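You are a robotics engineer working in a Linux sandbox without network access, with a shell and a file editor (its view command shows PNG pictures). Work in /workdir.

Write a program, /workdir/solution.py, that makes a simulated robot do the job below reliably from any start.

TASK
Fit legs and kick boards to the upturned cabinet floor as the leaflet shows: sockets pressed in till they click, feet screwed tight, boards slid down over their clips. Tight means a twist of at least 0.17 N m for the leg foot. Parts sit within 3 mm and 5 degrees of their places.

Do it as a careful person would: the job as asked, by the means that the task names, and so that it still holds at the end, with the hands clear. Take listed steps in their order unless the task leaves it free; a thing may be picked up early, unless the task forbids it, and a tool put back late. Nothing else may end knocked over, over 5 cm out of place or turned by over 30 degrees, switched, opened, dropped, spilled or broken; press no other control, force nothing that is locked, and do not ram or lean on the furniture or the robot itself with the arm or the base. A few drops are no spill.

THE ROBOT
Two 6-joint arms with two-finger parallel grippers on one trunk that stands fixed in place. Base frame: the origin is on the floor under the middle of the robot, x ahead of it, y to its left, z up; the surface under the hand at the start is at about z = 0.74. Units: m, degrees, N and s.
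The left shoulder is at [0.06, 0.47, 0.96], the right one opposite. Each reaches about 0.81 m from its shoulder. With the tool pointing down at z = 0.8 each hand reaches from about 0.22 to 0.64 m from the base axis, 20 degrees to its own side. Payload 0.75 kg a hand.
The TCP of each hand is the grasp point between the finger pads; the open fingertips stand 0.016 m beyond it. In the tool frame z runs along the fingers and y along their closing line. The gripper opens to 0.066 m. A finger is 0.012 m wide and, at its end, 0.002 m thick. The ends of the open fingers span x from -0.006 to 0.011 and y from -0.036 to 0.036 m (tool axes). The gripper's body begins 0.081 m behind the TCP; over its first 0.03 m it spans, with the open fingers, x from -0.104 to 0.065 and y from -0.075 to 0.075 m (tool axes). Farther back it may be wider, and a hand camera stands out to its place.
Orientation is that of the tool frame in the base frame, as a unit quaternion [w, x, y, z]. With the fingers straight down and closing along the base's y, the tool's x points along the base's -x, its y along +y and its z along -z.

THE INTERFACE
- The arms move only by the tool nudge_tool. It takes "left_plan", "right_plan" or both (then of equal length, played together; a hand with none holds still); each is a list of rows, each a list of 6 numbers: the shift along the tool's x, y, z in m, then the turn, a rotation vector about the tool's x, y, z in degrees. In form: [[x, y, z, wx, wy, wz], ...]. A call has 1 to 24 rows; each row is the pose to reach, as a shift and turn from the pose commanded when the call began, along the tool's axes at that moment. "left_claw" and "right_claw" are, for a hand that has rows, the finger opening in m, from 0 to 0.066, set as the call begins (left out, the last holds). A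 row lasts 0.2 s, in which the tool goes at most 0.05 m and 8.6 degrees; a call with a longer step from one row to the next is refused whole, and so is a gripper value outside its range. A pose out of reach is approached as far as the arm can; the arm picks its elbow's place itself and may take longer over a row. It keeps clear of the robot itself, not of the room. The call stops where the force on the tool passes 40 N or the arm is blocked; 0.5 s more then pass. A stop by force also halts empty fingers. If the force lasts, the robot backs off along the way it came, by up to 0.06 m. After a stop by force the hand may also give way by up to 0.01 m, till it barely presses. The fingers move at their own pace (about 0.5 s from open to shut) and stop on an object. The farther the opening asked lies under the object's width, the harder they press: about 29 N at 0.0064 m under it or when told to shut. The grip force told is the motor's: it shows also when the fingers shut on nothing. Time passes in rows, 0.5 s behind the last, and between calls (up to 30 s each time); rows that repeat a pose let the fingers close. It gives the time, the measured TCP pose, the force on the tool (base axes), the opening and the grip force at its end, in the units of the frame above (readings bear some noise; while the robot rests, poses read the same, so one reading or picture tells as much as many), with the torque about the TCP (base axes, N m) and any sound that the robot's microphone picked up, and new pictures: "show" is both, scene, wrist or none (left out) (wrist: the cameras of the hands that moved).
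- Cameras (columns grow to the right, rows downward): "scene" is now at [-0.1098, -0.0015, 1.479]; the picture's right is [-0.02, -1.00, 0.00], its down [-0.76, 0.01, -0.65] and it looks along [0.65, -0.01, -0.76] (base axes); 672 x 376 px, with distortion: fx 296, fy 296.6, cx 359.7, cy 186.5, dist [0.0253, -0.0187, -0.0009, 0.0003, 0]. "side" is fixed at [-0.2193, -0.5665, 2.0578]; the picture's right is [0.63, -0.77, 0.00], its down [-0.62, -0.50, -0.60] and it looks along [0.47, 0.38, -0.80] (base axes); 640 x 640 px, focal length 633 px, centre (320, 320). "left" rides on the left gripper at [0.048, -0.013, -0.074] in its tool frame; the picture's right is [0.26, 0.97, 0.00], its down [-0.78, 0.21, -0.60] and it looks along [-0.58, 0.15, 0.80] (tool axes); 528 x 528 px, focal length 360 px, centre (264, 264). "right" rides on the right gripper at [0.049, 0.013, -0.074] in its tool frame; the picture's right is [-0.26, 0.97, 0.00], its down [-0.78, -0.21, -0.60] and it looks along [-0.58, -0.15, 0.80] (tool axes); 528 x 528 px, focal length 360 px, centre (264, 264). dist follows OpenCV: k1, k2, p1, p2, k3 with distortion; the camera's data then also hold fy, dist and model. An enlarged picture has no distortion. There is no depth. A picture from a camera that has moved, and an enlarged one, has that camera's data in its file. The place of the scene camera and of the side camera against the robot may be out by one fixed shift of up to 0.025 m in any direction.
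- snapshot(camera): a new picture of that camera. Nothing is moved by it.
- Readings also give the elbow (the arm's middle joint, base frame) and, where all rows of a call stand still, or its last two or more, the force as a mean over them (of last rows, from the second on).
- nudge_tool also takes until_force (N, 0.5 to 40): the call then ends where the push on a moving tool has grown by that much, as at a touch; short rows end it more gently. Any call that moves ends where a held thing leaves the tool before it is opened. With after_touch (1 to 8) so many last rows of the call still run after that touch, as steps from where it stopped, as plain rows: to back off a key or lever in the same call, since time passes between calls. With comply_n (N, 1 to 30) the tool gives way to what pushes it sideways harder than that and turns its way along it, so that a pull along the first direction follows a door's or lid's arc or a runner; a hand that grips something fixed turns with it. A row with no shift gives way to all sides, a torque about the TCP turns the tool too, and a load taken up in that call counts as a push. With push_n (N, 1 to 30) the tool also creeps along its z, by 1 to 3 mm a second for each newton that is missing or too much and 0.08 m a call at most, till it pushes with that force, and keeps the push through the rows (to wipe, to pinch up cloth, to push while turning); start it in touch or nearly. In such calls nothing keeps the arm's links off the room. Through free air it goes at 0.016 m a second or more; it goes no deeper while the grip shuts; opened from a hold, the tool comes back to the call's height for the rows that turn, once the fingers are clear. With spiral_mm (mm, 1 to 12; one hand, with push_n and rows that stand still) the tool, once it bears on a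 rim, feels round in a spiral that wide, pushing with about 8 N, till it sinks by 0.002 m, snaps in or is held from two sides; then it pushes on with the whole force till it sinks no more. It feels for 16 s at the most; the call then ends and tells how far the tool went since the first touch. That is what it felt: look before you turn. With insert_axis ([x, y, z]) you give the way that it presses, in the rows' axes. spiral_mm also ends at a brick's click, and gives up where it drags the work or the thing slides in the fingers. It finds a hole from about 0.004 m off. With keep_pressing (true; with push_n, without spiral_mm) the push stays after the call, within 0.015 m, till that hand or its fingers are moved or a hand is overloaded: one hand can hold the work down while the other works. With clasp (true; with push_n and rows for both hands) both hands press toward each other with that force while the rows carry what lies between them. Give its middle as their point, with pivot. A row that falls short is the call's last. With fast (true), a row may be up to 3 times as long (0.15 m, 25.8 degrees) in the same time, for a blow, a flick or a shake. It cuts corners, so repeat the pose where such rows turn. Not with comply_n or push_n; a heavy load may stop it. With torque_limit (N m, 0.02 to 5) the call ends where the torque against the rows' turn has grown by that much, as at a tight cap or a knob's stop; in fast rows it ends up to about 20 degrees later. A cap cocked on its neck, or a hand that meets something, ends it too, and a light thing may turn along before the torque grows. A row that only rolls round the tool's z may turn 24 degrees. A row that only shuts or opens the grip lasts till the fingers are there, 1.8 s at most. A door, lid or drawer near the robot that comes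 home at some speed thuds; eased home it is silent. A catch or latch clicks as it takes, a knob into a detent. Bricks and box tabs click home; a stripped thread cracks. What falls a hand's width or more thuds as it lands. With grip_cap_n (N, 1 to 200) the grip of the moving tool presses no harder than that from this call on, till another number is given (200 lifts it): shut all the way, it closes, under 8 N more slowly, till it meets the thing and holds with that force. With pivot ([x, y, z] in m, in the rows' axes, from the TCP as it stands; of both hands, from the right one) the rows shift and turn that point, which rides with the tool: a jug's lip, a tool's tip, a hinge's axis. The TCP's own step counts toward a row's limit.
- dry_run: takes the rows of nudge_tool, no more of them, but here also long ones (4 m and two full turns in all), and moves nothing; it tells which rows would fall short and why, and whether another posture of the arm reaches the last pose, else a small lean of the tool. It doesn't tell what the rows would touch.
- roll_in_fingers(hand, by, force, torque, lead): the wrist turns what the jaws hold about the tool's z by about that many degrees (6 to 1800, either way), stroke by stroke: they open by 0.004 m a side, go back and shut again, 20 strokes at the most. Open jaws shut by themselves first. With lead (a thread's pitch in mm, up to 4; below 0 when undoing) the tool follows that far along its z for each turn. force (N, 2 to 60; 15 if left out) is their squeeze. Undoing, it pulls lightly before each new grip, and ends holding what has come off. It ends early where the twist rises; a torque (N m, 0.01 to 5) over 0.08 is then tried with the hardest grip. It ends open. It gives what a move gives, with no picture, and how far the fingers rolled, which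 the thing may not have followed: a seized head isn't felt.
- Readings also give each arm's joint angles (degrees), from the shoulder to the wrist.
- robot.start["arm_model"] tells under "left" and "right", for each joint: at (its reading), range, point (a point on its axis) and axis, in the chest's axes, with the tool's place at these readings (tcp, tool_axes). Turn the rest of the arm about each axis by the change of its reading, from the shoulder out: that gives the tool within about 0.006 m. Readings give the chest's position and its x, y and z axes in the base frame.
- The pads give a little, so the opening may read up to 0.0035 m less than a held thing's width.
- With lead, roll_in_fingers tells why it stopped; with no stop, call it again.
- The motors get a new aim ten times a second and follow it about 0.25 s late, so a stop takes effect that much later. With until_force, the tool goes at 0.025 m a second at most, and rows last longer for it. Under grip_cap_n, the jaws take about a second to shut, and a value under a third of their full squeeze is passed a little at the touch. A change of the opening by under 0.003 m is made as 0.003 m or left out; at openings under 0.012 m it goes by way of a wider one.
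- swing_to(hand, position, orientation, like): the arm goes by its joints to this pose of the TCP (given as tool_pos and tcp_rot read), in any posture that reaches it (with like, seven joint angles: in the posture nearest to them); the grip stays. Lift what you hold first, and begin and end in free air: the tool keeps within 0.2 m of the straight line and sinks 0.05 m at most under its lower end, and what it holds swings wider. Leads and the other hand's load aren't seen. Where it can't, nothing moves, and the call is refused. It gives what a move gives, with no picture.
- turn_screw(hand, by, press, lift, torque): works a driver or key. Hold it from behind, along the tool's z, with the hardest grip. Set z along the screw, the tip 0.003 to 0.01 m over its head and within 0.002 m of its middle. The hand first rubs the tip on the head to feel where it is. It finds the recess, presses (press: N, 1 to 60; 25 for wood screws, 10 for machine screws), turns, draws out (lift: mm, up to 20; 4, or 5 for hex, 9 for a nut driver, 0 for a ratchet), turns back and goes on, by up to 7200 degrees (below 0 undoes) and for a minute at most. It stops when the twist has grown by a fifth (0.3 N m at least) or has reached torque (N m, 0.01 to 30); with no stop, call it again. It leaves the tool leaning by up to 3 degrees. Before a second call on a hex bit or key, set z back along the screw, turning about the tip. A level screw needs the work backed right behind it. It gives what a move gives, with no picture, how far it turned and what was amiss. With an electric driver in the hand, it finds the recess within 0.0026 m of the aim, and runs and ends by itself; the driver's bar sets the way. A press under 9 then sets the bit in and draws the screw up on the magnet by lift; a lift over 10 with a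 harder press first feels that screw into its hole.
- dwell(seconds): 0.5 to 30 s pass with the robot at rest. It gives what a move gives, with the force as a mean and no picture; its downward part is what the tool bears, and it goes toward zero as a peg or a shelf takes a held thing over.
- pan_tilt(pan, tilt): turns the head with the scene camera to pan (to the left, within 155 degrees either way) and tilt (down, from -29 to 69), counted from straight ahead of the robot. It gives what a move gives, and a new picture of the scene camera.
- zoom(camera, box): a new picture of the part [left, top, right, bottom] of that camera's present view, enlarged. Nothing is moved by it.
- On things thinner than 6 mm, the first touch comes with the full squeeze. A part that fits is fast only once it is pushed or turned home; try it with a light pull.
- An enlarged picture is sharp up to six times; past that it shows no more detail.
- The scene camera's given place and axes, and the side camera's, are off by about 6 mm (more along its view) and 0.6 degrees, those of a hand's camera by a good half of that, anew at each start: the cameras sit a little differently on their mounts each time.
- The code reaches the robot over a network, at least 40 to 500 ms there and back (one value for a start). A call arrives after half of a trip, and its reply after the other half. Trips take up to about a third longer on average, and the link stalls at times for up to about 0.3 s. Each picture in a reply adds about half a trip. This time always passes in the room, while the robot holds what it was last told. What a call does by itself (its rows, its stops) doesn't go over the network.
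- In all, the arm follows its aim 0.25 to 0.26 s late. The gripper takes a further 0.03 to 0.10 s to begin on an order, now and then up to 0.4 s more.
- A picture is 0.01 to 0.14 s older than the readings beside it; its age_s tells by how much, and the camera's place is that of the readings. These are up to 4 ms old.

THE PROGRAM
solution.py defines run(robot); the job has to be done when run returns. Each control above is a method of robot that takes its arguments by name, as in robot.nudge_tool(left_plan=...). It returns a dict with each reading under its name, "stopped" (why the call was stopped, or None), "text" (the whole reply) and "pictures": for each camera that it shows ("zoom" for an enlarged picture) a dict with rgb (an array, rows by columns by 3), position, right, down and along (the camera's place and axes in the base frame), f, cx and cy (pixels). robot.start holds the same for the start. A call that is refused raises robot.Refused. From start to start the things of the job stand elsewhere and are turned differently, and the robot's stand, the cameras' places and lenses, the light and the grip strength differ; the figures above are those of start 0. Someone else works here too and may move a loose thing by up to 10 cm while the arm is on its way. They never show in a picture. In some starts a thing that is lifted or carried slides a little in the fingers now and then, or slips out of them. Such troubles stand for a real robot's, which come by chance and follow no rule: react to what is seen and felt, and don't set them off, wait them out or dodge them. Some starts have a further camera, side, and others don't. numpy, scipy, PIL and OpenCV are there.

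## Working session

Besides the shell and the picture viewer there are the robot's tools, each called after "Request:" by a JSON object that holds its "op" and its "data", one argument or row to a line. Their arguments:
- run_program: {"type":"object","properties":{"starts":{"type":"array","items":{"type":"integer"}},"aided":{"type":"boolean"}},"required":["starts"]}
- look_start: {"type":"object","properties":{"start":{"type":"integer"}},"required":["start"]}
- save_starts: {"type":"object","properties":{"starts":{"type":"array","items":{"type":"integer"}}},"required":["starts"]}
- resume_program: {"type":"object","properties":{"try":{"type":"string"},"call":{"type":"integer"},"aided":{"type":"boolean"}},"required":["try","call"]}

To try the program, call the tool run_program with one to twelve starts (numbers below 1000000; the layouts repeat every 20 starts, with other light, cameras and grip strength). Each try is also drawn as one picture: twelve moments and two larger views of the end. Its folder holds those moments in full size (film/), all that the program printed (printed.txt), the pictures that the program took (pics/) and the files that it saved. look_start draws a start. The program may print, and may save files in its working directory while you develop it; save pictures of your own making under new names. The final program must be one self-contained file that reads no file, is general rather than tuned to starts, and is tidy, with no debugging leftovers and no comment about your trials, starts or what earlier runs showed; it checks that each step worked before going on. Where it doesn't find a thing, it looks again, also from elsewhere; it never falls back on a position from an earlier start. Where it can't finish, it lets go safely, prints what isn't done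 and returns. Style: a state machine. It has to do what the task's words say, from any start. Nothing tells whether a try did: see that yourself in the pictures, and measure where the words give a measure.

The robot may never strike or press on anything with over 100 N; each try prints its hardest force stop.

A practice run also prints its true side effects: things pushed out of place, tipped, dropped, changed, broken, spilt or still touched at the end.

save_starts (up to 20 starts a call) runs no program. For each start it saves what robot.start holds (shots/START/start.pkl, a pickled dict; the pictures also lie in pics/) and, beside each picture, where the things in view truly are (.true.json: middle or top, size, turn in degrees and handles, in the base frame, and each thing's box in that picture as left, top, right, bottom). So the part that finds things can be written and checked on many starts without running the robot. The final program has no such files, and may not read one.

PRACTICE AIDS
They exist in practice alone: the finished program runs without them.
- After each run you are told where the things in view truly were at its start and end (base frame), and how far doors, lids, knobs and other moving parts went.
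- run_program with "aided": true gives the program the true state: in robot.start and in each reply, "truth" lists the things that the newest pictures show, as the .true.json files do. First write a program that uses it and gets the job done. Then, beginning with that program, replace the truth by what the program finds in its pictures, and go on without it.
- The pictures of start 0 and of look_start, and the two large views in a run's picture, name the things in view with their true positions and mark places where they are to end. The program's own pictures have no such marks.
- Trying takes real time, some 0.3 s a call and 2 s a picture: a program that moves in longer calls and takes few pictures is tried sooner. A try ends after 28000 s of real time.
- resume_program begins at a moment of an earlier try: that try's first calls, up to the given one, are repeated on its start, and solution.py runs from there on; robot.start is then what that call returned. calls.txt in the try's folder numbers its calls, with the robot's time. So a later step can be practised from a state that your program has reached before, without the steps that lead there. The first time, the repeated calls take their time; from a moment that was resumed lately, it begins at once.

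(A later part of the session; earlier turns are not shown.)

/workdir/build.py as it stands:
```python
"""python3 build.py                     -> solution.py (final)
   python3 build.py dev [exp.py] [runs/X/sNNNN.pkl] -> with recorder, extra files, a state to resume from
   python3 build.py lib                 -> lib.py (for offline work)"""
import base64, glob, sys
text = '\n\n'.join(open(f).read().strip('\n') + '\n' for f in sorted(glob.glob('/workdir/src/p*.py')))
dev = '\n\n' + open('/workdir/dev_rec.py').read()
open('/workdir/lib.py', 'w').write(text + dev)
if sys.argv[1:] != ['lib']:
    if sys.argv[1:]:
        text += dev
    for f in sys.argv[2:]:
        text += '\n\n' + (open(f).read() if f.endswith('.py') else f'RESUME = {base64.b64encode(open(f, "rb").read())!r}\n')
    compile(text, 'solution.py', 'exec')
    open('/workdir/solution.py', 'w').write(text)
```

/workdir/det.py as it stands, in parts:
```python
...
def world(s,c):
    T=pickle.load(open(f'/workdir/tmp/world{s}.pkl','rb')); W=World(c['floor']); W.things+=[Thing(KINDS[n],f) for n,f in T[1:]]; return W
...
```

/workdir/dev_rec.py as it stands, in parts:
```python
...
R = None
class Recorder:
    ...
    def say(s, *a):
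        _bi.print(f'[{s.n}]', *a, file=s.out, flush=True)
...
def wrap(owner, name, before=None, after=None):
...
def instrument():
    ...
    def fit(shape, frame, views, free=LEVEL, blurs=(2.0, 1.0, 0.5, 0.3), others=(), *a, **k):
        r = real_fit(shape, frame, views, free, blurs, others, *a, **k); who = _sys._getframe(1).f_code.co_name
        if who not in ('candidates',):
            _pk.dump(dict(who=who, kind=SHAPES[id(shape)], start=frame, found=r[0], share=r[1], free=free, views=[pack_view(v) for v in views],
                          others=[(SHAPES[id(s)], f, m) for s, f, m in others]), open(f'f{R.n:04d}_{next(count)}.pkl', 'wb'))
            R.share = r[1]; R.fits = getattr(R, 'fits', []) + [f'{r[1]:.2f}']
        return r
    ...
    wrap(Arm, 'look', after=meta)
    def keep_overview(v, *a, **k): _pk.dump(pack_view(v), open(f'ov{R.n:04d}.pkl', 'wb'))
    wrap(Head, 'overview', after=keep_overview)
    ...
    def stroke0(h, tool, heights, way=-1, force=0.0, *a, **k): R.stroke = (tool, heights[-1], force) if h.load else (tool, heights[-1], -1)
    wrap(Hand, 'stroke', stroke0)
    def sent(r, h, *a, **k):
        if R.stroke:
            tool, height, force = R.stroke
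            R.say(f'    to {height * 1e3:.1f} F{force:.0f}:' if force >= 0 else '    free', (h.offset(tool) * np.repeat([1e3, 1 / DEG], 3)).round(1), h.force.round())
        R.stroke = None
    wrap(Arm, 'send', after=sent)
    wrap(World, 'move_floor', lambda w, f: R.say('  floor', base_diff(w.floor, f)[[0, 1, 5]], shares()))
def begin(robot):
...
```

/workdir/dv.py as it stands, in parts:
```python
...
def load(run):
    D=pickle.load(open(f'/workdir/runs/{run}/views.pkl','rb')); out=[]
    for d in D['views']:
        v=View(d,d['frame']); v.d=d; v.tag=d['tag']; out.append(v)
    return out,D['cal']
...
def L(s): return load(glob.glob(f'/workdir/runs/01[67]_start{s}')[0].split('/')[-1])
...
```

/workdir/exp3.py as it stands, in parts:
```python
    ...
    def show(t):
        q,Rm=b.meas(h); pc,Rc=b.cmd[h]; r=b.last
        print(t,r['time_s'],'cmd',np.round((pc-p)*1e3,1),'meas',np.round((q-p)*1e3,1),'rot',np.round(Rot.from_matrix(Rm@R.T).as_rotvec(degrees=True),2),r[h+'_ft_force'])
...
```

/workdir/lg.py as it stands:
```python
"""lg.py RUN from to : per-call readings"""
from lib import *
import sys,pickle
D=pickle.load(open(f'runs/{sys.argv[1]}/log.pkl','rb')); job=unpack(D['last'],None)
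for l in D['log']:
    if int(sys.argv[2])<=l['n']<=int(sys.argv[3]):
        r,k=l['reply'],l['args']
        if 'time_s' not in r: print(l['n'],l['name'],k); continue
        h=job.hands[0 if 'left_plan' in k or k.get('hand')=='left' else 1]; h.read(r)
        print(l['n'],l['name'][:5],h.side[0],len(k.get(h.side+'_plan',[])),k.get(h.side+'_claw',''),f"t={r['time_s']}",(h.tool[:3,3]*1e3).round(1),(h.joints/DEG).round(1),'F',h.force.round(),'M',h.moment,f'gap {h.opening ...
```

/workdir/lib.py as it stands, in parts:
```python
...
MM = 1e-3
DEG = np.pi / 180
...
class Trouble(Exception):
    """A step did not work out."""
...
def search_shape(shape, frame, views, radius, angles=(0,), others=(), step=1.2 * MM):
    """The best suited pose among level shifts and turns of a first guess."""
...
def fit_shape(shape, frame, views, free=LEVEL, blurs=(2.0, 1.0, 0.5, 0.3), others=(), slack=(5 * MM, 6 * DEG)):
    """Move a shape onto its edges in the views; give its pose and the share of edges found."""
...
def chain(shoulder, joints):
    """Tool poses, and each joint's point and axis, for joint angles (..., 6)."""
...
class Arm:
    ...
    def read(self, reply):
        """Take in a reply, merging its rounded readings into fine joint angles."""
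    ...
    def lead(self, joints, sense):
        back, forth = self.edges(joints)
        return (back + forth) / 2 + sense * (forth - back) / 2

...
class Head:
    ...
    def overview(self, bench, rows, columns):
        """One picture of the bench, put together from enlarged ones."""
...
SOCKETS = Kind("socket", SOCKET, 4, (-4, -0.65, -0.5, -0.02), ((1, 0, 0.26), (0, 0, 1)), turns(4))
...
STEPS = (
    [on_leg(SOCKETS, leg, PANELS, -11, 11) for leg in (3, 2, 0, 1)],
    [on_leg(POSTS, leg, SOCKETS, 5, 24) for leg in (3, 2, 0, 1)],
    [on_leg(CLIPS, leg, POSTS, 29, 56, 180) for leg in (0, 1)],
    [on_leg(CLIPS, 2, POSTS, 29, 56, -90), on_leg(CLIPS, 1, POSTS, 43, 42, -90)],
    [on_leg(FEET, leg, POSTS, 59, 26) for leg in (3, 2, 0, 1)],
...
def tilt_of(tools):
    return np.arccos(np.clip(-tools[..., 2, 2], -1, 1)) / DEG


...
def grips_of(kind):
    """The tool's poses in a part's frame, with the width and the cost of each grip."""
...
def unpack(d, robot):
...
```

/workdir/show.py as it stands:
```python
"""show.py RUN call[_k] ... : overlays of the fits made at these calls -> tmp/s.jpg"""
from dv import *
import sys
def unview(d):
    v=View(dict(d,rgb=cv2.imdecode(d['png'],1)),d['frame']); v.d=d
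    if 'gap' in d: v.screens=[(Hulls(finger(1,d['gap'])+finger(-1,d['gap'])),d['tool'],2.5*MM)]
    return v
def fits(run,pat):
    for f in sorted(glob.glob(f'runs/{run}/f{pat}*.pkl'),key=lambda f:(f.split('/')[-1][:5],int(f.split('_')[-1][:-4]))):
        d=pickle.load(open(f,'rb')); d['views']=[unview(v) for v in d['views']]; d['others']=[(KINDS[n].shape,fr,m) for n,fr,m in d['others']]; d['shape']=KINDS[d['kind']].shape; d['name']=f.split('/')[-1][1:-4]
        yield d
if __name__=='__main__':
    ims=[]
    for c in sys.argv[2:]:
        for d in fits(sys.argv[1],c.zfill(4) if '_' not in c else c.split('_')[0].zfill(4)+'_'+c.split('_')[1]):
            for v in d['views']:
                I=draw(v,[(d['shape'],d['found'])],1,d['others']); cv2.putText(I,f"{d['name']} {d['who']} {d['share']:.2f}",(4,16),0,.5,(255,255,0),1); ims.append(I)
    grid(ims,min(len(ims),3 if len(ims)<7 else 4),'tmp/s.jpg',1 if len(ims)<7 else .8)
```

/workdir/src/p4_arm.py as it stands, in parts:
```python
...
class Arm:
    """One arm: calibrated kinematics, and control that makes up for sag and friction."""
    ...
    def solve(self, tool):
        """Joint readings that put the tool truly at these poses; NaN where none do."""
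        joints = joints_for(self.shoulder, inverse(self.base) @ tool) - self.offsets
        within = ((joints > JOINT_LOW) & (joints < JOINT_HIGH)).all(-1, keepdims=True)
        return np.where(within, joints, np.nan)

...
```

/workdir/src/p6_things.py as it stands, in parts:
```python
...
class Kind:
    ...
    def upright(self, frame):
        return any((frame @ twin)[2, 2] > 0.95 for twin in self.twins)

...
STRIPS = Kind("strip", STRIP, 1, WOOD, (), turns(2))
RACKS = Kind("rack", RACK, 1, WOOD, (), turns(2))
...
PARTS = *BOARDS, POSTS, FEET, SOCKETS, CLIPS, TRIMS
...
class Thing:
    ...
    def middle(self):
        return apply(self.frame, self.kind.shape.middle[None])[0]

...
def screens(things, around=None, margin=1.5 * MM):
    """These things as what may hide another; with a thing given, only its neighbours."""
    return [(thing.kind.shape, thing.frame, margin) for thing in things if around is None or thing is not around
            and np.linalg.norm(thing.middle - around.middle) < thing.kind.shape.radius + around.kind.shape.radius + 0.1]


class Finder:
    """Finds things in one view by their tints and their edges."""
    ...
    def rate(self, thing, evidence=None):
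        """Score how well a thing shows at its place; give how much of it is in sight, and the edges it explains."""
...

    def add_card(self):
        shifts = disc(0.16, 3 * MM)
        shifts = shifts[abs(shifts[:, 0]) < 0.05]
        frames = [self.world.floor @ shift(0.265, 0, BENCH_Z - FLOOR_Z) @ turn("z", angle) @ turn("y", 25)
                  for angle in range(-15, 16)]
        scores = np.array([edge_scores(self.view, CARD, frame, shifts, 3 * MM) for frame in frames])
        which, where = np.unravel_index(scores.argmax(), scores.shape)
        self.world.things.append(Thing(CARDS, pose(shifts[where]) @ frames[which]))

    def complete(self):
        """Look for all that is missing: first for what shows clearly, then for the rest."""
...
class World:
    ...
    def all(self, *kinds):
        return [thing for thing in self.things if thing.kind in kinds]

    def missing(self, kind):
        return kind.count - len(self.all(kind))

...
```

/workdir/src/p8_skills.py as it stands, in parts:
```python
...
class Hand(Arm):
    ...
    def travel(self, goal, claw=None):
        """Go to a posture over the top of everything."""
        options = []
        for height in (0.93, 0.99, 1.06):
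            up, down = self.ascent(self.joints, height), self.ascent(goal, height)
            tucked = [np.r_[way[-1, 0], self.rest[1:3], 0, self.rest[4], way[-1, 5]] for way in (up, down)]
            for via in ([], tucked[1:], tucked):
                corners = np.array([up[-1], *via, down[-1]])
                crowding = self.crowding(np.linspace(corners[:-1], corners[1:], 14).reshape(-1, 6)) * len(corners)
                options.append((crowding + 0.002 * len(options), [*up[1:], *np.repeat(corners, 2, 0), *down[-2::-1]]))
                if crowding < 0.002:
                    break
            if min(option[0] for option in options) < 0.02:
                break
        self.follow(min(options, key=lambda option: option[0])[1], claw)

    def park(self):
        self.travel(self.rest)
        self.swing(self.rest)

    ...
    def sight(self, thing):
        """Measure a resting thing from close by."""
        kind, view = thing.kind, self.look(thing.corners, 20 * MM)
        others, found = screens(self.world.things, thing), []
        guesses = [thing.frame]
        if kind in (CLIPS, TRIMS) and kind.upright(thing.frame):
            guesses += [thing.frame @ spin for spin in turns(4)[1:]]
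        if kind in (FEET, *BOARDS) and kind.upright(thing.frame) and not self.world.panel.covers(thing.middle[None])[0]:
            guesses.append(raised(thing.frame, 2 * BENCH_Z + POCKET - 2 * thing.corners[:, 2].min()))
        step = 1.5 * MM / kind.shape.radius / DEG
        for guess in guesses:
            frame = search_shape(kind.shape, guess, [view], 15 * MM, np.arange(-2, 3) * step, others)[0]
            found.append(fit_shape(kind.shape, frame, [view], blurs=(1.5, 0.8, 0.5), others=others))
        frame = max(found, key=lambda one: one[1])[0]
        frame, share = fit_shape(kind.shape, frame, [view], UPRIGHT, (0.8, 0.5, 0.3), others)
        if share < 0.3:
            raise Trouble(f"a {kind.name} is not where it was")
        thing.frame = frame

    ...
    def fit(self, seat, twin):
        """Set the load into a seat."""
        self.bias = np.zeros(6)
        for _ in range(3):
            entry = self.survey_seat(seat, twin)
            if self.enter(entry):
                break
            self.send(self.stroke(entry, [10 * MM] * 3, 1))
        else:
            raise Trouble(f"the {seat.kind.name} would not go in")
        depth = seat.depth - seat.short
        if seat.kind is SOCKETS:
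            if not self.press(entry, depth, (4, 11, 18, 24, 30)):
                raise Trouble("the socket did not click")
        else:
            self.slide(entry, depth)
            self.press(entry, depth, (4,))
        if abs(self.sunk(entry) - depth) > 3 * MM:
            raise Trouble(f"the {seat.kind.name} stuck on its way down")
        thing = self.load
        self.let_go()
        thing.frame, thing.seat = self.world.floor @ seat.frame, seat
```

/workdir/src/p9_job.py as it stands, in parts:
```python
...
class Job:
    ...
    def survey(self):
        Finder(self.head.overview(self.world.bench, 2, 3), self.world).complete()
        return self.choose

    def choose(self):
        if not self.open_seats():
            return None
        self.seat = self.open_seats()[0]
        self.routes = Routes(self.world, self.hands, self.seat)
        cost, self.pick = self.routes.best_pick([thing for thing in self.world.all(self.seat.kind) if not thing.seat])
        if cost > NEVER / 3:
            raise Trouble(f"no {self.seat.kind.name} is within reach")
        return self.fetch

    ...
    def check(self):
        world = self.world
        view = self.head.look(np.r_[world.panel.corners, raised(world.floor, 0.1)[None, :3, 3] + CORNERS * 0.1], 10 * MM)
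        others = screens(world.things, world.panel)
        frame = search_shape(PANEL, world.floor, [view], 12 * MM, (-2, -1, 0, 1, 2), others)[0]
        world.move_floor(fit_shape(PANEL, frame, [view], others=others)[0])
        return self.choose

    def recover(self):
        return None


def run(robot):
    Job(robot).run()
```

```bash
cd /workdir && cat runs/020_start0/o.txt runs/020_start1/o.txt runs/020_start3/o.txt
```

```text
[63] == socket #0 left at [308. 364. 760.] tilt 5 cost 0.0 t=90 real=136/100
[65] >>> Setback: a socket is not where it was
[65] END t=122 real=162/125
[64] == socket #0 left at [473. 361. 760.] tilt 0 cost 0.0 t=99 real=129/108
[66]   seen [ 0.62  0.3  -1.1  -0.27] 0.81 0.79
[67]     free [-1.4 -0.9 -1.4  0.3  0.2 -0.3] [-0.  0.  1.]
[68]     free [ 3.  -1.2  2.5 -0.  -0.7 -0.1] [ 1. -0.  2.]
[69]     free [ 2.5 -0.5  0.9 -0.5 -0.6  0.2] [ 0. -0.  1.]
[70]     free [-0.   1.2  0.2  0.   0.2 -0.1] [-0. -0.  1.]
[73]   in hand [-0.51  0.3  -0.48 -0.25 -0.11 -0.17] gap 40.0 0.72
[75]   in hand [-0.04  0.04  0.12 -0.06 -0.1   0.01] gap 40.0 0.74
[75]   entry [ 0.03 -0.04  0.22 -0.02] 0.76 tilt 0 [-30.  55.  53.   0.  73. -32.]
[76]     to 0.0 F0: [-0.7  0.1 -1.4  0.  -0.  -0.3] [ 1. -1.  1.]
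[77]     to 0.0 F0: [ 0.1 -0.3  0.1  0.1  0.1  0.1] [ 0. -1.  0.]
[78]     to -6.0 F2: [ 0.9 -0.1 -5.4 -0.  -0.4 -0. ] [ 3. -1.  5.]
[79]     to -11.0 F4: [ 0.9 -0.  -6.2 -0.  -0.3 -0. ] [-2.  2.  9.]
[80]     to -11.0 F11: [ 0.9 -0.1 -7.7 -0.1 -0.5 -0. ] [ 2. -2. 15.]
[81]    !! nudge_tool snap None
[81]     to -11.0 F18: [  0.9   0.  -11.8   0.   -0.2  -0. ] [ 2. -1. 15.]
[82]     to -11.8 F0: [  0.5  -0.  -11.7   0.   -0.2  -0. ] [-3.  2. -3.]
[87]   floor [-0.51 -0.04  0.04] 0.87
[87] == socket #1 left at [438. 488. 760.] tilt 40 cost 0.8 t=162 real=195/173
[89] >>> Setback: a socket is not where it was
[89] END t=168 real=202/180
[63] == socket #0 right at [ 376. -209.  760.] tilt 50 cost 1.6 t=107 real=149/114
[66]   seen [ 1.03  0.12 -0.95  0.25] 0.76 0.73
[67]     free [ 0.5  1.2  0.9  0.  -0.   0. ] [-1. -3.  2.]
[68]     free [-0.1 -0.3  0.4  0.  -0.3  0.1] [-1. -2.  2.]
[71]   in hand [-0.36 -0.62 -0.45  0.18  0.2   0.39] gap 40.0 0.71
[73]   in hand [ 0.38 -0.06 -0.38 -0.07  0.44 -0.14] gap 40.0 0.66
[73]   entry [ 0.31 -0.31  0.41 -0.12] 0.52 tilt 51 [ 45.  68.  42. -55.  40.  70.]
[74]     to 0.0 F0: [ 0.1 -0.2  0.3 -0.  -0.1  0. ] [-5. -5.  2.]
[75]     to -6.0 F2: [ 0.7 -0.1 -3.1 -0.  -0.  -0.3] [-8. -8.  6.]
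[76]     to -11.0 F4: [ 0.8 -0.1 -5.3 -0.1 -0.  -0.2] [-5. -6.  9.]
[77]     to -11.0 F11: [ 1.1  0.4 -7.1  0.3  0.1 -0.1] [-1. -1. 14.]
[78]     to -11.0 F18: [ 0.6  0.4 -8.1  1.8  0.5 -0.2] [ 7.  3. 14.]
[79]     to -11.0 F24: [ 0.6  0.4 -8.1  1.8  0.5 -0.2] [ 6.  4. 14.]
[80]     to -11.0 F30: [ -2.1  -0.4 -11.7   2.3   0.9  -0.6] [13. 10. 17.]
[81]    !! nudge_tool snap None
[81]     to -11.7 F0: [-0.7  0.5 -8.4  0.4 -0.2 -0.1] [-7. -7. -4.]
[87]   floor [-0.09  0.48  0.45] 0.82
[87] == socket #1 left at [549. 208. 760.] tilt 0 cost 0.0 t=187 real=231/193
[89]   seen [ 0.65  0.84 -1.41  0.12] 0.73 0.73
[90]     free [-3.6  0.  -2.8  0.4  0.6  0.1] [-3.  1.  2.]
[91]     free [ 1.7 -2.8  1.5 -0.4 -0.6  0. ] [-1. -0.  1.]
[92]     free [ 0.3 -1.1  0.7 -0.1 -0.  -0.2] [-1.  1.  1.]
[93]     free [ 1.4 -1.1  2.  -0.1 -0.1 -0.2] [-1. -0.  1.]
[94]     free [-0.3 -0.1 -1.6 -0.1 -0.1 -0.2] [-1.  0.  2.]
[97]   in hand [ 1.2   0.06 -0.6  -0.26  0.79 -0.25] gap 40.0 0.68
[99]   in hand [-0.15 -0.37  6.35  1.17 -0.19  0.66] gap 40.0 0.65
[100]     to 0.0 F0: [ 1.   2.4 -2.3  0.1  0.1  0.1] [0. 1. 1.]
[101]     to 0.0 F0: [0.5 0.2 0.1 0.1 0.1 0.2] [-1.  1.  0.]
[102]     to -2.5 F0: [ 0.7 -0.8  0.2 -0.1 -0.   0.1] [ 1. -0.  1.]
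[108]   floor [0.01 0.02 0.  ] 0.82
[108] == socket #1 right at [374.  17. 760.] tilt 15 cost 0.2 t=242 real=291/251
[111]   seen [ 2.06  0.01 -1.09  0.29] 0.77 0.72
[112]     free [-1.6  1.8 -0.4  0.1  0.   0.3] [-2. -3.  1.]
[113]     free [-0.   1.   2.8  0.2 -0.2  0.2] [-2. -3.  1.]
[114]     free [ 1.2  0.2 -0.4  0.2 -0.1 -0.5] [-2. -4.  2.]
[117]   in hand [ 0.06 -0.48 -0.54 -0.48  0.76 -0.45] gap 40.0 0.67
[119]   in hand [ 0.14 -0.05  0.11  0.05  0.3   0.01] gap 40.0 0.67
[119]   entry [ 1.    0.55  0.72 -0.25] 0.65 tilt 16 [ 26.  58.  47. -11.  57.  23.]
[120]     to 0.0 F0: [ 0.6 -1.4 -1.2 -0.   0.1 -0.3] [1. 0. 0.]
[121]     to 0.0 F0: [ 0.9 -0.2  1.4  0.1 -0.1  0.3] [ 1. -1.  1.]
[122]     to 0.0 F0: [-0.5 -0.2 -1.2 -0.1  0.1 -0.1] [2. 0. 1.]
[123]     to -6.0 F2: [ 0.2 -0.4 -5.6 -0.1 -0.3  0. ] [3. 1. 5.]
[124]     to -11.0 F4: [ 0.1 -0.5 -8.1 -0.  -0.4  0.2] [-4. -3.  7.]
[125]     to -11.0 F11: [ 0.3 -0.5 -8.8  0.1 -0.4  0.1] [ 6.  2. 14.]
[126]     to -11.0 F18: [ 0.1 -0.1 -9.4  0.2 -0.3  0.2] [ 2. -0. 16.]
[127]    !! nudge_tool snap None
[127]     to -11.0 F24: [ -1.4  -0.5 -13.1   0.2   0.3  -0.1] [ 8.  2. 17.]
[128]     to -13.1 F0: [ -1.2  -0.7 -12.2   0.    0.2  -0. ] [-1. -1. -2.]
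[133]   floor [-0.69  0.43 -0.08] 0.83
[133] == socket #2 left at [418. 213. 760.] tilt 0 cost 0.0 t=300 real=362/320
[135]   seen [ 0.01  0.2  -1.27 -0.05] 0.77 0.77
[136]     free [-2.3 -0.1 -0.5  0.2  0.1 -0.2] [0. 1. 2.]
[137]     free [ 0.6 -1.  -0.5 -0.  -0.1 -0. ] [-2.  2.  1.]
[140]   in hand [-0.3  -0.02 -0.49  0.25  0.53  0.12] gap 40.0 0.68
[142]   in hand [ 0.03  0.1  -0.17 -0.5  -0.07 -0.2 ] gap 40.0 0.69
[143]     to 0.0 F0: [-3.4 -1.2 -2.6  0.2  0.2  0. ] [-0.  1.  1.]
[144]     to 0.0 F0: [ 0.5  0.3  0.4 -0.2 -0.1 -0.1] [-2.  2.  1.]
[145]     to -2.5 F0: [ 1.7 -1.1  0.6 -0.4 -0.2 -0.1] [-2.  1.  1.]
[151]   floor [-0.  0.  0.] 0.83
[151] == socket #2 right at [374.  17. 760.] tilt 10 cost 0.1 t=345 real=412/368
[154] >>> Setback: a socket is not where it was
[154] END t=354 real=420/377
```

```bash
cd /workdir && cat > tq.py <<'E'
from lib import *
import sys,pickle
D=pickle.load(open(f'runs/{sys.argv[1]}/log.pkl','rb')); job=unpack(D['last'],None); LG=D['log']
for i,l in enumerate(LG[:-1]):
    if int(sys.argv[2])<=l['n']<=int(sys.argv[3]) and l['name']=='nudge_tool':
        r,k=l['reply'],l['args']; j=0 if 'left_plan' in k else 1; a=job.hands[j]; a.read(r); aim=LG[i+1]['aims'][j]
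        tool,p,ax=chain(a.shoulder,a.joints); f=np.array(r.get(a.side+'_mean force',a.force)); tau=np.cross(ax,tool[:3,3]-p)@f+ax@a.moment
        print(l['n'],(aim-a.joints-a.lead(a.joints,0))/DEG,-tau,f,a.force,((chain(a.shoulder,aim)[0]-tool)[:3,3]*1e3).round(1))
E
python3 tq.py 020_start3 74 81; python3 tq.py 020_start3 122 128; python3 tq.py 020_start1 77 82
```

```text
74 [-0.    1.12 -0.82  0.15 -0.04 -0.02] [ 0.82  0.42 -0.7  -0.03 -1.03  0.02] [-4.98 -5.12  2.27] [-4.6 -5.4  1.7] [ 4.8  5.  16.9]
75 [-0.01  1.34 -0.02  0.22 -0.48  0.4 ] [ 0.69  2.64  0.13  0.31 -1.22  0.19] [-7.82 -7.39  6.42] [-7.8 -7.6  6.1] [2.5 4.  8.6]
76 [-0.02  1.89  0.12  0.45 -0.56  0.83] [ 0.63  4.4   1.49  0.65 -0.78  0.25] [-5.27 -5.4   8.34] [-5.2 -5.7  9. ] [0.8 2.9 0.5]
77 [0.1  2.53 0.96 1.68 0.22 0.78] [0.09 9.07 4.82 1.47 0.21 0.32] [-1.46 -1.64 13.73] [-0.7 -0.6 13.9] [ -5.6  -1.8 -15.8]
78 [ 0.42  4.08  0.25  2.71  1.96 -0.24] [ 0.37 11.98  8.28  2.19  2.23  0.22] [ 8.99  5.18 14.17] [ 7.   3.3 14.5] [-11.7  -5.6 -32.6]
79 [ 0.42  4.74  0.98  3.94  2.22 -0.16] [-0.32 11.55  7.65  1.96  1.94  0.19] [ 5.9  4.2 14.3] [ 5.9  4.2 14.3] [-17.6  -9.9 -47.6]
80 [ 0.42  5.75  0.49  5.32  2.93 -1.36] [ 0.19 14.65 10.45  2.52  2.62  0.14] [13.14  9.36 17.08] [13.2 10.2 17.1] [-21.3 -13.2 -58.7]
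81 [-0.07  0.89 -1.3   0.76  0.46 -1.15] [ 1.29 -4.57 -3.83 -0.99 -1.81 -0.27] [-6.8 -6.7 -4.2] [-6.8 -6.7 -4.2] [ 6.2  4.8 21.6]
122 [ 0.12  0.72  0.64  0.09 -0.24  0.15] [0.03 0.83 0.64 0.1  0.23 0.06] [1.13 0.33 1.11] [1.6 0.1 1.1] [2.4 2.8 9.6]
123 [0.12 1.35 0.14 0.38 0.52 0.12] [0.11 3.58 2.56 0.37 0.88 0.18] [3.44 0.96 4.84] [3.  1.4 5.2] [0.5 2.4 4.6]
124 [0.13 1.87 0.2  0.42 0.54 0.31] [-0.08  4.85  2.58  0.23  0.5   0.19] [-0.64 -0.61  7.58] [-4.5 -2.8  7.4] [-1.3  1.8 -1.5]
125 [0.2  2.53 0.86 0.61 1.13 0.39] [0.39 8.87 5.75 0.73 1.63 0.26] [ 5.2   1.06 12.76] [ 6.4  2.4 13.8] [ -8.2  -0.3 -13.4]
126 [0.19 3.12 1.69 0.86 1.48 0.5 ] [ 0.73 10.7   6.47  0.92  1.71  0.26] [ 3.14 -0.46 15.68] [ 2.3 -0.1 16.2] [-15.   -3.1 -25. ]
127 [0.25 3.22 2.7  0.89 1.38 0.46] [ 0.72 12.33  7.93  0.9   2.42  0.22] [ 6.1   0.77 17.34] [ 8.4  1.5 17.4] [-20.2  -4.6 -31.7]
128 [ 0.21  0.11 -0.14 -0.16 -0.18  0.09] [-0.02 -2.01 -1.49 -0.06 -0.69  0.1 ] [-1.3 -0.6 -2.3] [-1.3 -0.6 -2.3] [ 7.2  5.3 21.4]
77 [ 0.08  0.83  0.42 -0.09 -0.12 -0.11] [ 0.02  0.51  0.25 -0.02 -0.05 -0.07] [0.15 0.01 0.99] [ 0.4 -0.9  0.2] [ 2.9 -1.   7.3]
78 [ 0.07  1.31  0.09 -0.2   0.47 -0.16] [ 0.03  3.42  2.36 -0.08  0.58 -0.11] [ 2.85 -1.5   5.21] [ 2.8 -1.3  5.4] [ 1.2 -0.5  4.1]
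79 [ 0.07  1.84  0.4  -0.2  -0.04 -0.15] [-0.05  4.52  1.96 -0.05 -0.35 -0.07] [-1.03  0.84  8.56] [-1.9  1.5  9.1] [ 0.   0.2 -2.6]
80 [ 0.08  2.46  0.72 -0.2   0.34 -0.14] [ 0.01  7.69  4.37 -0.04  0.44 -0.05] [ 2.27 -1.24 12.98] [ 2.2 -2.  15. ] [ -4.2   2.8 -10.3]
81 [ 0.06  2.48  1.72 -0.14  0.29 -0.16] [ 0.02  9.31  5.35  0.    0.72 -0.03] [ 2.57 -1.48 15.31] [ 2.  -1.1 15.4] [ -8.8   5.4 -15.1]
82 [ 0.07  0.05 -0.31 -0.16  0.37 -0.16] [-0.11 -2.09 -1.52 -0.02 -0.29  0.12] [-2.6  1.5 -3.3] [-2.6  1.5 -3.3] [ 6.5 -3.5 18.7]
```

```bash
cd /workdir && cat > tmp/t.py <<'E'
import sys; sys.path.insert(0,'/workdir')
from det import *
class Fake: start=pickle.load(open('/workdir/shots/0/start.pkl','rb'))
arms=[Arm(Fake,s) for s in('left','right')]
G,Wd,X=grips_of(SOCKETS); G=G[X<1]
for s in range(20):
    V,c=L(s); out=[]
    for seat in STEPS[0][:2]:
        T=(c['floor']@seat.frame@np.array(SOCKETS.twins)[:,None]@G).reshape(-1,4,4); best=[]
        for a in arms:
            q=a.solve(T)/DEG; ok=~np.isnan(q[:,0])&(q[:,2]>28)
            if ok.any(): k=np.where(ok,q[:,1],99).argmin(); best.append((q[k,1],f'{a.side[0]} t{tilt_of(T[k]):.0f} {q[k].round()}'))
        out.append(min(best)[1])
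    print(s,(c['floor'][:2,3]*1e3).round(),out)
E
python3 tmp/t.py
```

```text
0 [477.  47.] ['l t40 [-44.  45.  85.  57.  32.  91.]', 'r t45 [ 52.  57.  62. -54.  44. -92.]']
1 [478. 100.] ['l t40 [-39.  40.  94.  65.  27. -94.]', 'l t50 [-54.  62.  55.  59.  46. -91.]']
2 [ 480. -100.] ['r t50 [ 54.  62.  55. -59.  46.  91.]', 'r t40 [ 39.  41.  94. -64.  27.  94.]']
3 [ 576. -159.] ['r t55 [ 44.  67.  47. -64.  40. -92.]', 'r t45 [ 28.  47.  84. -70.  21. -90.]']
4 [526.   1.] ['l t50 [-46.  57.  66.  65.  37. -94.]', 'r t50 [ 46.  57.  66. -65.  37.  93.]']
5 [484.  99.] ['l t40 [-39.  41.  93.  63.  27. -92.]', 'l t50 [-54.  63.  53.  59.  47. -90.]']
6 [480.  50.] ['l t40 [-44.  45.  85.  57.  32.  91.]', 'r t45 [ 52.  58.  60. -54.  44. -93.]']
7 [479.  -1.] ['l t45 [-49.  51.  75.  61.  37. -94.]', 'r t45 [ 49.  51.  76. -61.  37.  94.]']
8 [534.   5.] ['l t50 [-45.  57.  65.  65.  37. -93.]', 'r t50 [ 45.  59.  62. -63.  37.  90.]']
9 [478.  -1.] ['l t45 [-49.  51.  75.  61.  38. -94.]', 'r t45 [ 49.  51.  76. -61.  37.  94.]']
10 [481.   3.] ['l t45 [-48.  51.  76.  61.  37. -94.]', 'r t45 [ 49.  51.  74. -60.  38.  93.]']
11 [480. -97.] ['r t50 [ 54.  62.  54. -59.  47.  90.]', 'r t40 [ 39.  41.  94. -64.  27.  93.]']
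12 [ 481. -103.] ['r t50 [ 54.  61.  56. -60.  46.  91.]', 'r t40 [ 39.  40.  95. -65.  26.  94.]']
13 [479. -48.] ['l t45 [-52.  58.  61.  54.  44.  93.]', 'r t40 [ 44.  45.  85. -57.  32. -91.]']
14 [ 480. -103.] ['r t50 [ 54.  61.  56. -60.  46.  92.]', 'r t40 [ 39.  40.  95. -65.  27.  94.]']
15 [473. -97.] ['r t50 [ 55.  62.  56. -59.  47.  92.]', 'r t40 [ 40.  40.  95. -65.  27.  95.]']
16 [477. 104.] ['l t40 [-39.  40.  96.  66.  27. -96.]', 'l t50 [-54.  61.  57.  60.  46. -93.]']
17 [474. -99.] ['r t50 [ 55.  61.  56. -60.  47.  92.]', 'r t40 [ 39.  40.  95. -65.  27.  95.]']
18 [524.  44.] ['l t45 [-42.  51.  76.  62.  32.  90.]', 'r t50 [ 49.  64.  52. -58.  44. -93.]']
19 [ 482. -102.] ['r t50 [ 54.  62.  55. -59.  46.  91.]', 'r t40 [ 39.  41.  94. -64.  26.  93.]']
```

```bash
cd /workdir && python3 - <<'E'
p='src/p6_things.py'; s=open(p).read()
s=s.replace('''    def add_card(self):''','''    def review(self):
        """Drop the loose things that no longer show where they were; whether there were any."""
        gone = []
        for thing in self.world.loose(*PARTS, STRIPS, RACKS):
            shape, others, before = thing.kind.shape, screens(self.world.things, thing), thing.score
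            frame = search_shape(shape, thing.frame, [self.view], 4.6 * MM, (0,), others, 1.5 * MM)[0]
            twin = Thing(thing.kind, fit_shape(shape, frame, [self.view], blurs=(1.5, 0.8, 0.5), others=others)[0])
            thing.frame, twin.frame = twin.frame, thing.frame
            if self.rate(thing)[0] > 0.35 and thing.score < min(0.3, 0.5 * before):
                gone.append(thing)
            thing.frame, thing.score = twin.frame, max(thing.score, 0.8 * before)
        self.world.things = [thing for thing in self.world.things if thing not in gone]
        return bool(gone)

    def add_card(self):''')
s=s.replace('''    def missing(self, kind):''','''    def loose(self, *kinds):
        return [thing for thing in self.all(*kinds) if not thing.seat]

    def missing(self, kind):''')
open(p,'w').write(s)
p='src/p8_skills.py'; s=open(p).read()
s=s.replace("for height in (0.93, 0.99, 1.06):","for height in (0.88, 0.93, 0.99, 1.06):")
s=s.replace('''        if share < 0.3:
            raise Trouble(f"a {kind.name} is not where it was")''','''        if share < 0.3:
            self.world.things.remove(thing)
            raise Trouble(f"a {kind.name} is not where it was")''')
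s=s.replace("(4, 11, 18, 24, 30)","(8, 15, 22, 29, 36, 43)")
open(p,'w').write(s)
p='src/p9_job.py'; s=open(p).read()
s=s.replace('''        Finder(self.head.overview(self.world.bench, 2, 3), self.world).complete()
''','''        finder = Finder(self.head.overview(self.world.bench, 2, 3), self.world)
        finder.review()
        finder.complete()
''')
s=s.replace("[thing for thing in self.world.all(self.seat.kind) if not thing.seat]","self.world.loose(self.seat.kind)")
s=s.replace('''others=others)[0])
        return self.choose

    def recover(self):
        return None
''','''others=others)[0])
        return self.survey if Finder(self.head.overview(world.bench, 1, 2), world).review() else self.choose

    def recover(self):
        if self.setbacks > 8 or any(hand.load for hand in self.hands):
            return None
        for hand in self.hands:
            hand.park()
        return self.survey
''')
open(p,'w').write(s)
p='dev_rec.py'; s=open(p).read()
s=s.replace("if who not in ('candidates',):","if who not in ('candidates', 'review'):")
s=s.replace("    wrap(World, 'move_floor'","""    def rev0(f): R.was = list(f.world.things)
    wrap(Finder, 'review', rev0, lambda r, f: r and R.say('  GONE', [(t.kind.name, (t.middle[:2] * 1e3).round().tolist(), round(t.score, 2)) for t in R.was if t not in f.world.things]))
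    wrap(Finder, 'complete', rev0, lambda r, f: R.say('  NEW', [(t.kind.name[:6], *(t.middle[:2] * 1e3).round().astype(int).tolist(), round(float(t.score), 2), 'up' if t.kind.upright(t.frame) else 'LYING') for t in f.world.things if t not in R.was and (len(R.was) > 1 or t.score < .5)], 'missing', [k.name for k in PARTS if f.world.missing(k)]))
    wrap(World, 'move_floor'""")
s=s.replace("def keep_overview(v, *a, **k): _pk.dump(","def keep_overview(v, *a, **k): _pk.dump(")
open(p,'w').write(s)
E
python3 build.py dev
```

```text
(no output)
```

Request:
{"op": "run_program", "data": {
  "starts": [0,4,9]
}}

```text
start 0: the program ran to its end; ended at 617 s after 322 calls; force stops 0; side effects: leg post is still touched; picture: runs/021_start0/film.png
truly, at the start (base frame, m): leg post middle [0.671, 0.342, 0.78], turned -5.0 degrees; leg post middle [0.285, 0.141, 0.78], turned -83.0 degrees; leg post middle [0.472, 0.499, 0.78], turned 76.0 degrees; leg post middle [0.61, 0.279, 0.78], turned -123.0 degrees; kick board clip middle [0.569, 0.416, 0.747], turned 128.0 degrees; kick board clip middle [0.427, 0.42, 0.747], turned 111.0 degrees; kick board clip middle [0.307, 0.559, 0.747], turned 176.0 degrees; kick board clip middle [0.756, 0.391, 0.747], turned -66.0 degrees; long kick board middle [0.731, -0.405, 0.785], turned 83.0 degrees; short kick board middle [0.308, -0.344, 0.785], turned 101.0 degrees; corner trim middle [0.658, -0.416, 0.785], turned -128.0 degrees; leg socket middle [0.335, 0.252, 0.76], turned -94.0 degrees; leg socket middle [0.309, 0.366, 0.76], turned -83.0 degrees; leg socket middle [0.671, 0.05, 0.76], turned -35.0 degrees; leg socket middle [0.501, 0.255, 0.76], turned -158.0 degrees; leg foot middle [0.563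, -0.42, 0.759], turned -98.0 degrees
truly, at the end (base frame, m): leg post middle [0.411, -0.036, 0.807], turned -90.0 degrees; leg post middle [0.542, -0.036, 0.803], turned -180.0 degrees; leg post middle [0.411, 0.134, 0.803], turned 90.0 degrees; leg post middle [0.542, 0.134, 0.803], turned -90.0 degrees; kick board clip middle [0.569, 0.416, 0.747], turned 128.0 degrees; kick board clip middle [0.427, 0.42, 0.747], turned 111.0 degrees; kick board clip middle [0.307, 0.559, 0.747], turned 176.0 degrees; kick board clip middle [0.756, 0.391, 0.747], turned -66.0 degrees; long kick board middle [0.731, -0.405, 0.785], turned 83.0 degrees; short kick board middle [0.308, -0.344, 0.785], turned 101.0 degrees; corner trim middle [0.658, -0.416, 0.785], turned -128.0 degrees; leg socket middle [0.542, -0.036, 0.767], turned -180.0 degrees; leg socket middle [0.542, 0.134, 0.767], turned -90.0 degrees; leg socket middle [0.412, -0.036, 0.768], turned 0.0 degrees; leg socket middle [0.412, 0.134, 0.767], turned -90.0 degrees; leg foot middle [0.563, -0.42, 0.759], turned -98.0 degrees
Setback: the left arm cannot reach that far
Setback: the post stuck on its way down

start 4: the program ran to its end; ended at 459 s after 221 calls; force stops 0; side effects: leg socket is still touched; picture: runs/021_start4/film.png
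truly, at the start (base frame, m): leg post middle [0.703, 0.18, 0.78], turned -164.0 degrees; leg post middle [0.464, 0.53, 0.78], turned -178.0 degrees; leg post middle [0.587, 0.484, 0.78], turned 94.0 degrees; leg post middle [0.554, 0.305, 0.78], turned 30.0 degrees; kick board clip middle [0.35, 0.243, 0.747], turned 53.0 degrees; kick board clip middle [0.595, 0.219, 0.747], turned 130.0 degrees; kick board clip middle [0.357, 0.346, 0.747], turned -40.0 degrees; kick board clip middle [0.501, 0.231, 0.747], turned 15.0 degrees; long kick board middle [0.422, -0.491, 0.785], turned -51.0 degrees; short kick board middle [0.517, -0.282, 0.785], turned 2.0 degrees; corner trim middle [0.778, -0.355, 0.785], turned -63.0 degrees; leg socket middle [0.428, 0.225, 0.76], turned -169.0 degrees; leg socket middle [0.411, 0.426, 0.76], turned 95.0 degrees; leg socket middle [0.33, 0.132, 0.76], turned -14.0 degrees; leg socket middle [0.548, 0.387, 0.76], turned -48.0 degrees; leg foot middle [0.326, -0.156, 0.759], turned -72.0 degrees
truly, at the end (base frame, m): leg post middle [0.703, 0.18, 0.78], turned -164.0 degrees; leg post middle [0.464, 0.53, 0.78], turned -178.0 degrees; leg post middle [0.587, 0.484, 0.78], turned 94.0 degrees; leg post middle [0.554, 0.305, 0.78], turned 30.0 degrees; kick board clip middle [0.35, 0.243, 0.747], turned 53.0 degrees; kick board clip middle [0.595, 0.219, 0.747], turned 130.0 degrees; kick board clip middle [0.357, 0.346, 0.747], turned -40.0 degrees; kick board clip middle [0.501, 0.231, 0.747], turned 15.0 degrees; long kick board middle [0.422, -0.491, 0.785], turned -51.0 degrees; short kick board middle [0.517, -0.282, 0.785], turned 2.0 degrees; corner trim middle [0.778, -0.355, 0.785], turned -63.0 degrees; leg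 socket middle [0.459, -0.076, 0.786], turned 89.0 degrees; leg socket middle [0.459, 0.092, 0.767], turned 89.0 degrees; leg socket middle [0.586, -0.081, 0.767], turned -91.0 degrees; leg socket middle [0.589, 0.089, 0.768], turned -1.0 degrees; leg foot middle [0.326, -0.156, 0.759], turned -72.0 degrees
Setback: the socket would not go in

start 9: the program ran to its end; ended at 756 s after 324 calls; force stops 0; side effects: leg post is still touched; picture: runs/021_start9/film.png
truly, at the start (base frame, m): leg post middle [0.478, 0.376, 0.78], turned -79.0 degrees; leg post middle [0.559, 0.307, 0.78], turned -89.0 degrees; leg post middle [0.649, 0.02, 0.78], turned -167.0 degrees; leg post middle [0.356, 0.428, 0.78], turned 84.0 degrees; kick board clip middle [0.281, 0.067, 0.747], turned -1.0 degrees; kick board clip middle [0.427, 0.287, 0.747], turned -92.0 degrees; kick board clip middle [0.637, 0.34, 0.747], turned -158.0 degrees; kick board clip middle [0.559, 0.429, 0.747], turned -157.0 degrees; long kick board middle [0.433, -0.363, 0.793], turned 5.0 degrees; short kick board middle [0.375, -0.481, 0.785], turned 162.0 degrees; corner trim middle [0.579, -0.292, 0.785], turned -75.0 degrees; leg socket middle [0.332, 0.217, 0.76], turned 108.0 degrees; leg socket middle [0.336, 0.301, 0.76], turned 86.0 degrees; leg socket middle [0.522, 0.231, 0.76], turned -97.0 degrees; leg socket middle [0.753, 0.279, 0.76], turned 45.0 degrees; leg foot middle [0.298, -0.295, 0.759], turned -168.0 degrees
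truly, at the end (base frame, m): leg post middle [0.478, 0.376, 0.78], turned -79.0 degrees; leg post middle [0.54, 0.086, 0.803], turned -90.0 degrees; leg post middle [0.649, 0.02, 0.78], turned -167.0 degrees; leg post middle [0.54, -0.083, 0.809], turned 1.0 degrees; kick board clip middle [0.281, 0.067, 0.747], turned -1.0 degrees; kick board clip middle [0.427, 0.287, 0.747], turned -92.0 degrees; kick board clip middle [0.637, 0.34, 0.747], turned -158.0 degrees; kick board clip middle [0.559, 0.429, 0.747], turned -157.0 degrees; long kick board middle [0.433, -0.363, 0.793], turned 5.0 degrees; short kick board middle [0.375, -0.481, 0.785], turned 162.0 degrees; corner trim middle [0.579, -0.292, 0.785], turned -75.0 degrees; leg socket middle [0.41, 0.086, 0.767], turned 90.0 degrees; leg socket middle [0.54, -0.083, 0.767], turned 0.0 degrees; leg socket middle [0.54, 0.086, 0.767], turned -90.0 degrees; leg socket middle [0.41, -0.084, 0.767], turned 90.0 degrees; leg foot middle [0.298, -0.295, 0.759], turned -168.0 degrees
Setback: the left arm cannot reach that far
Setback: the post stuck on its way down
```

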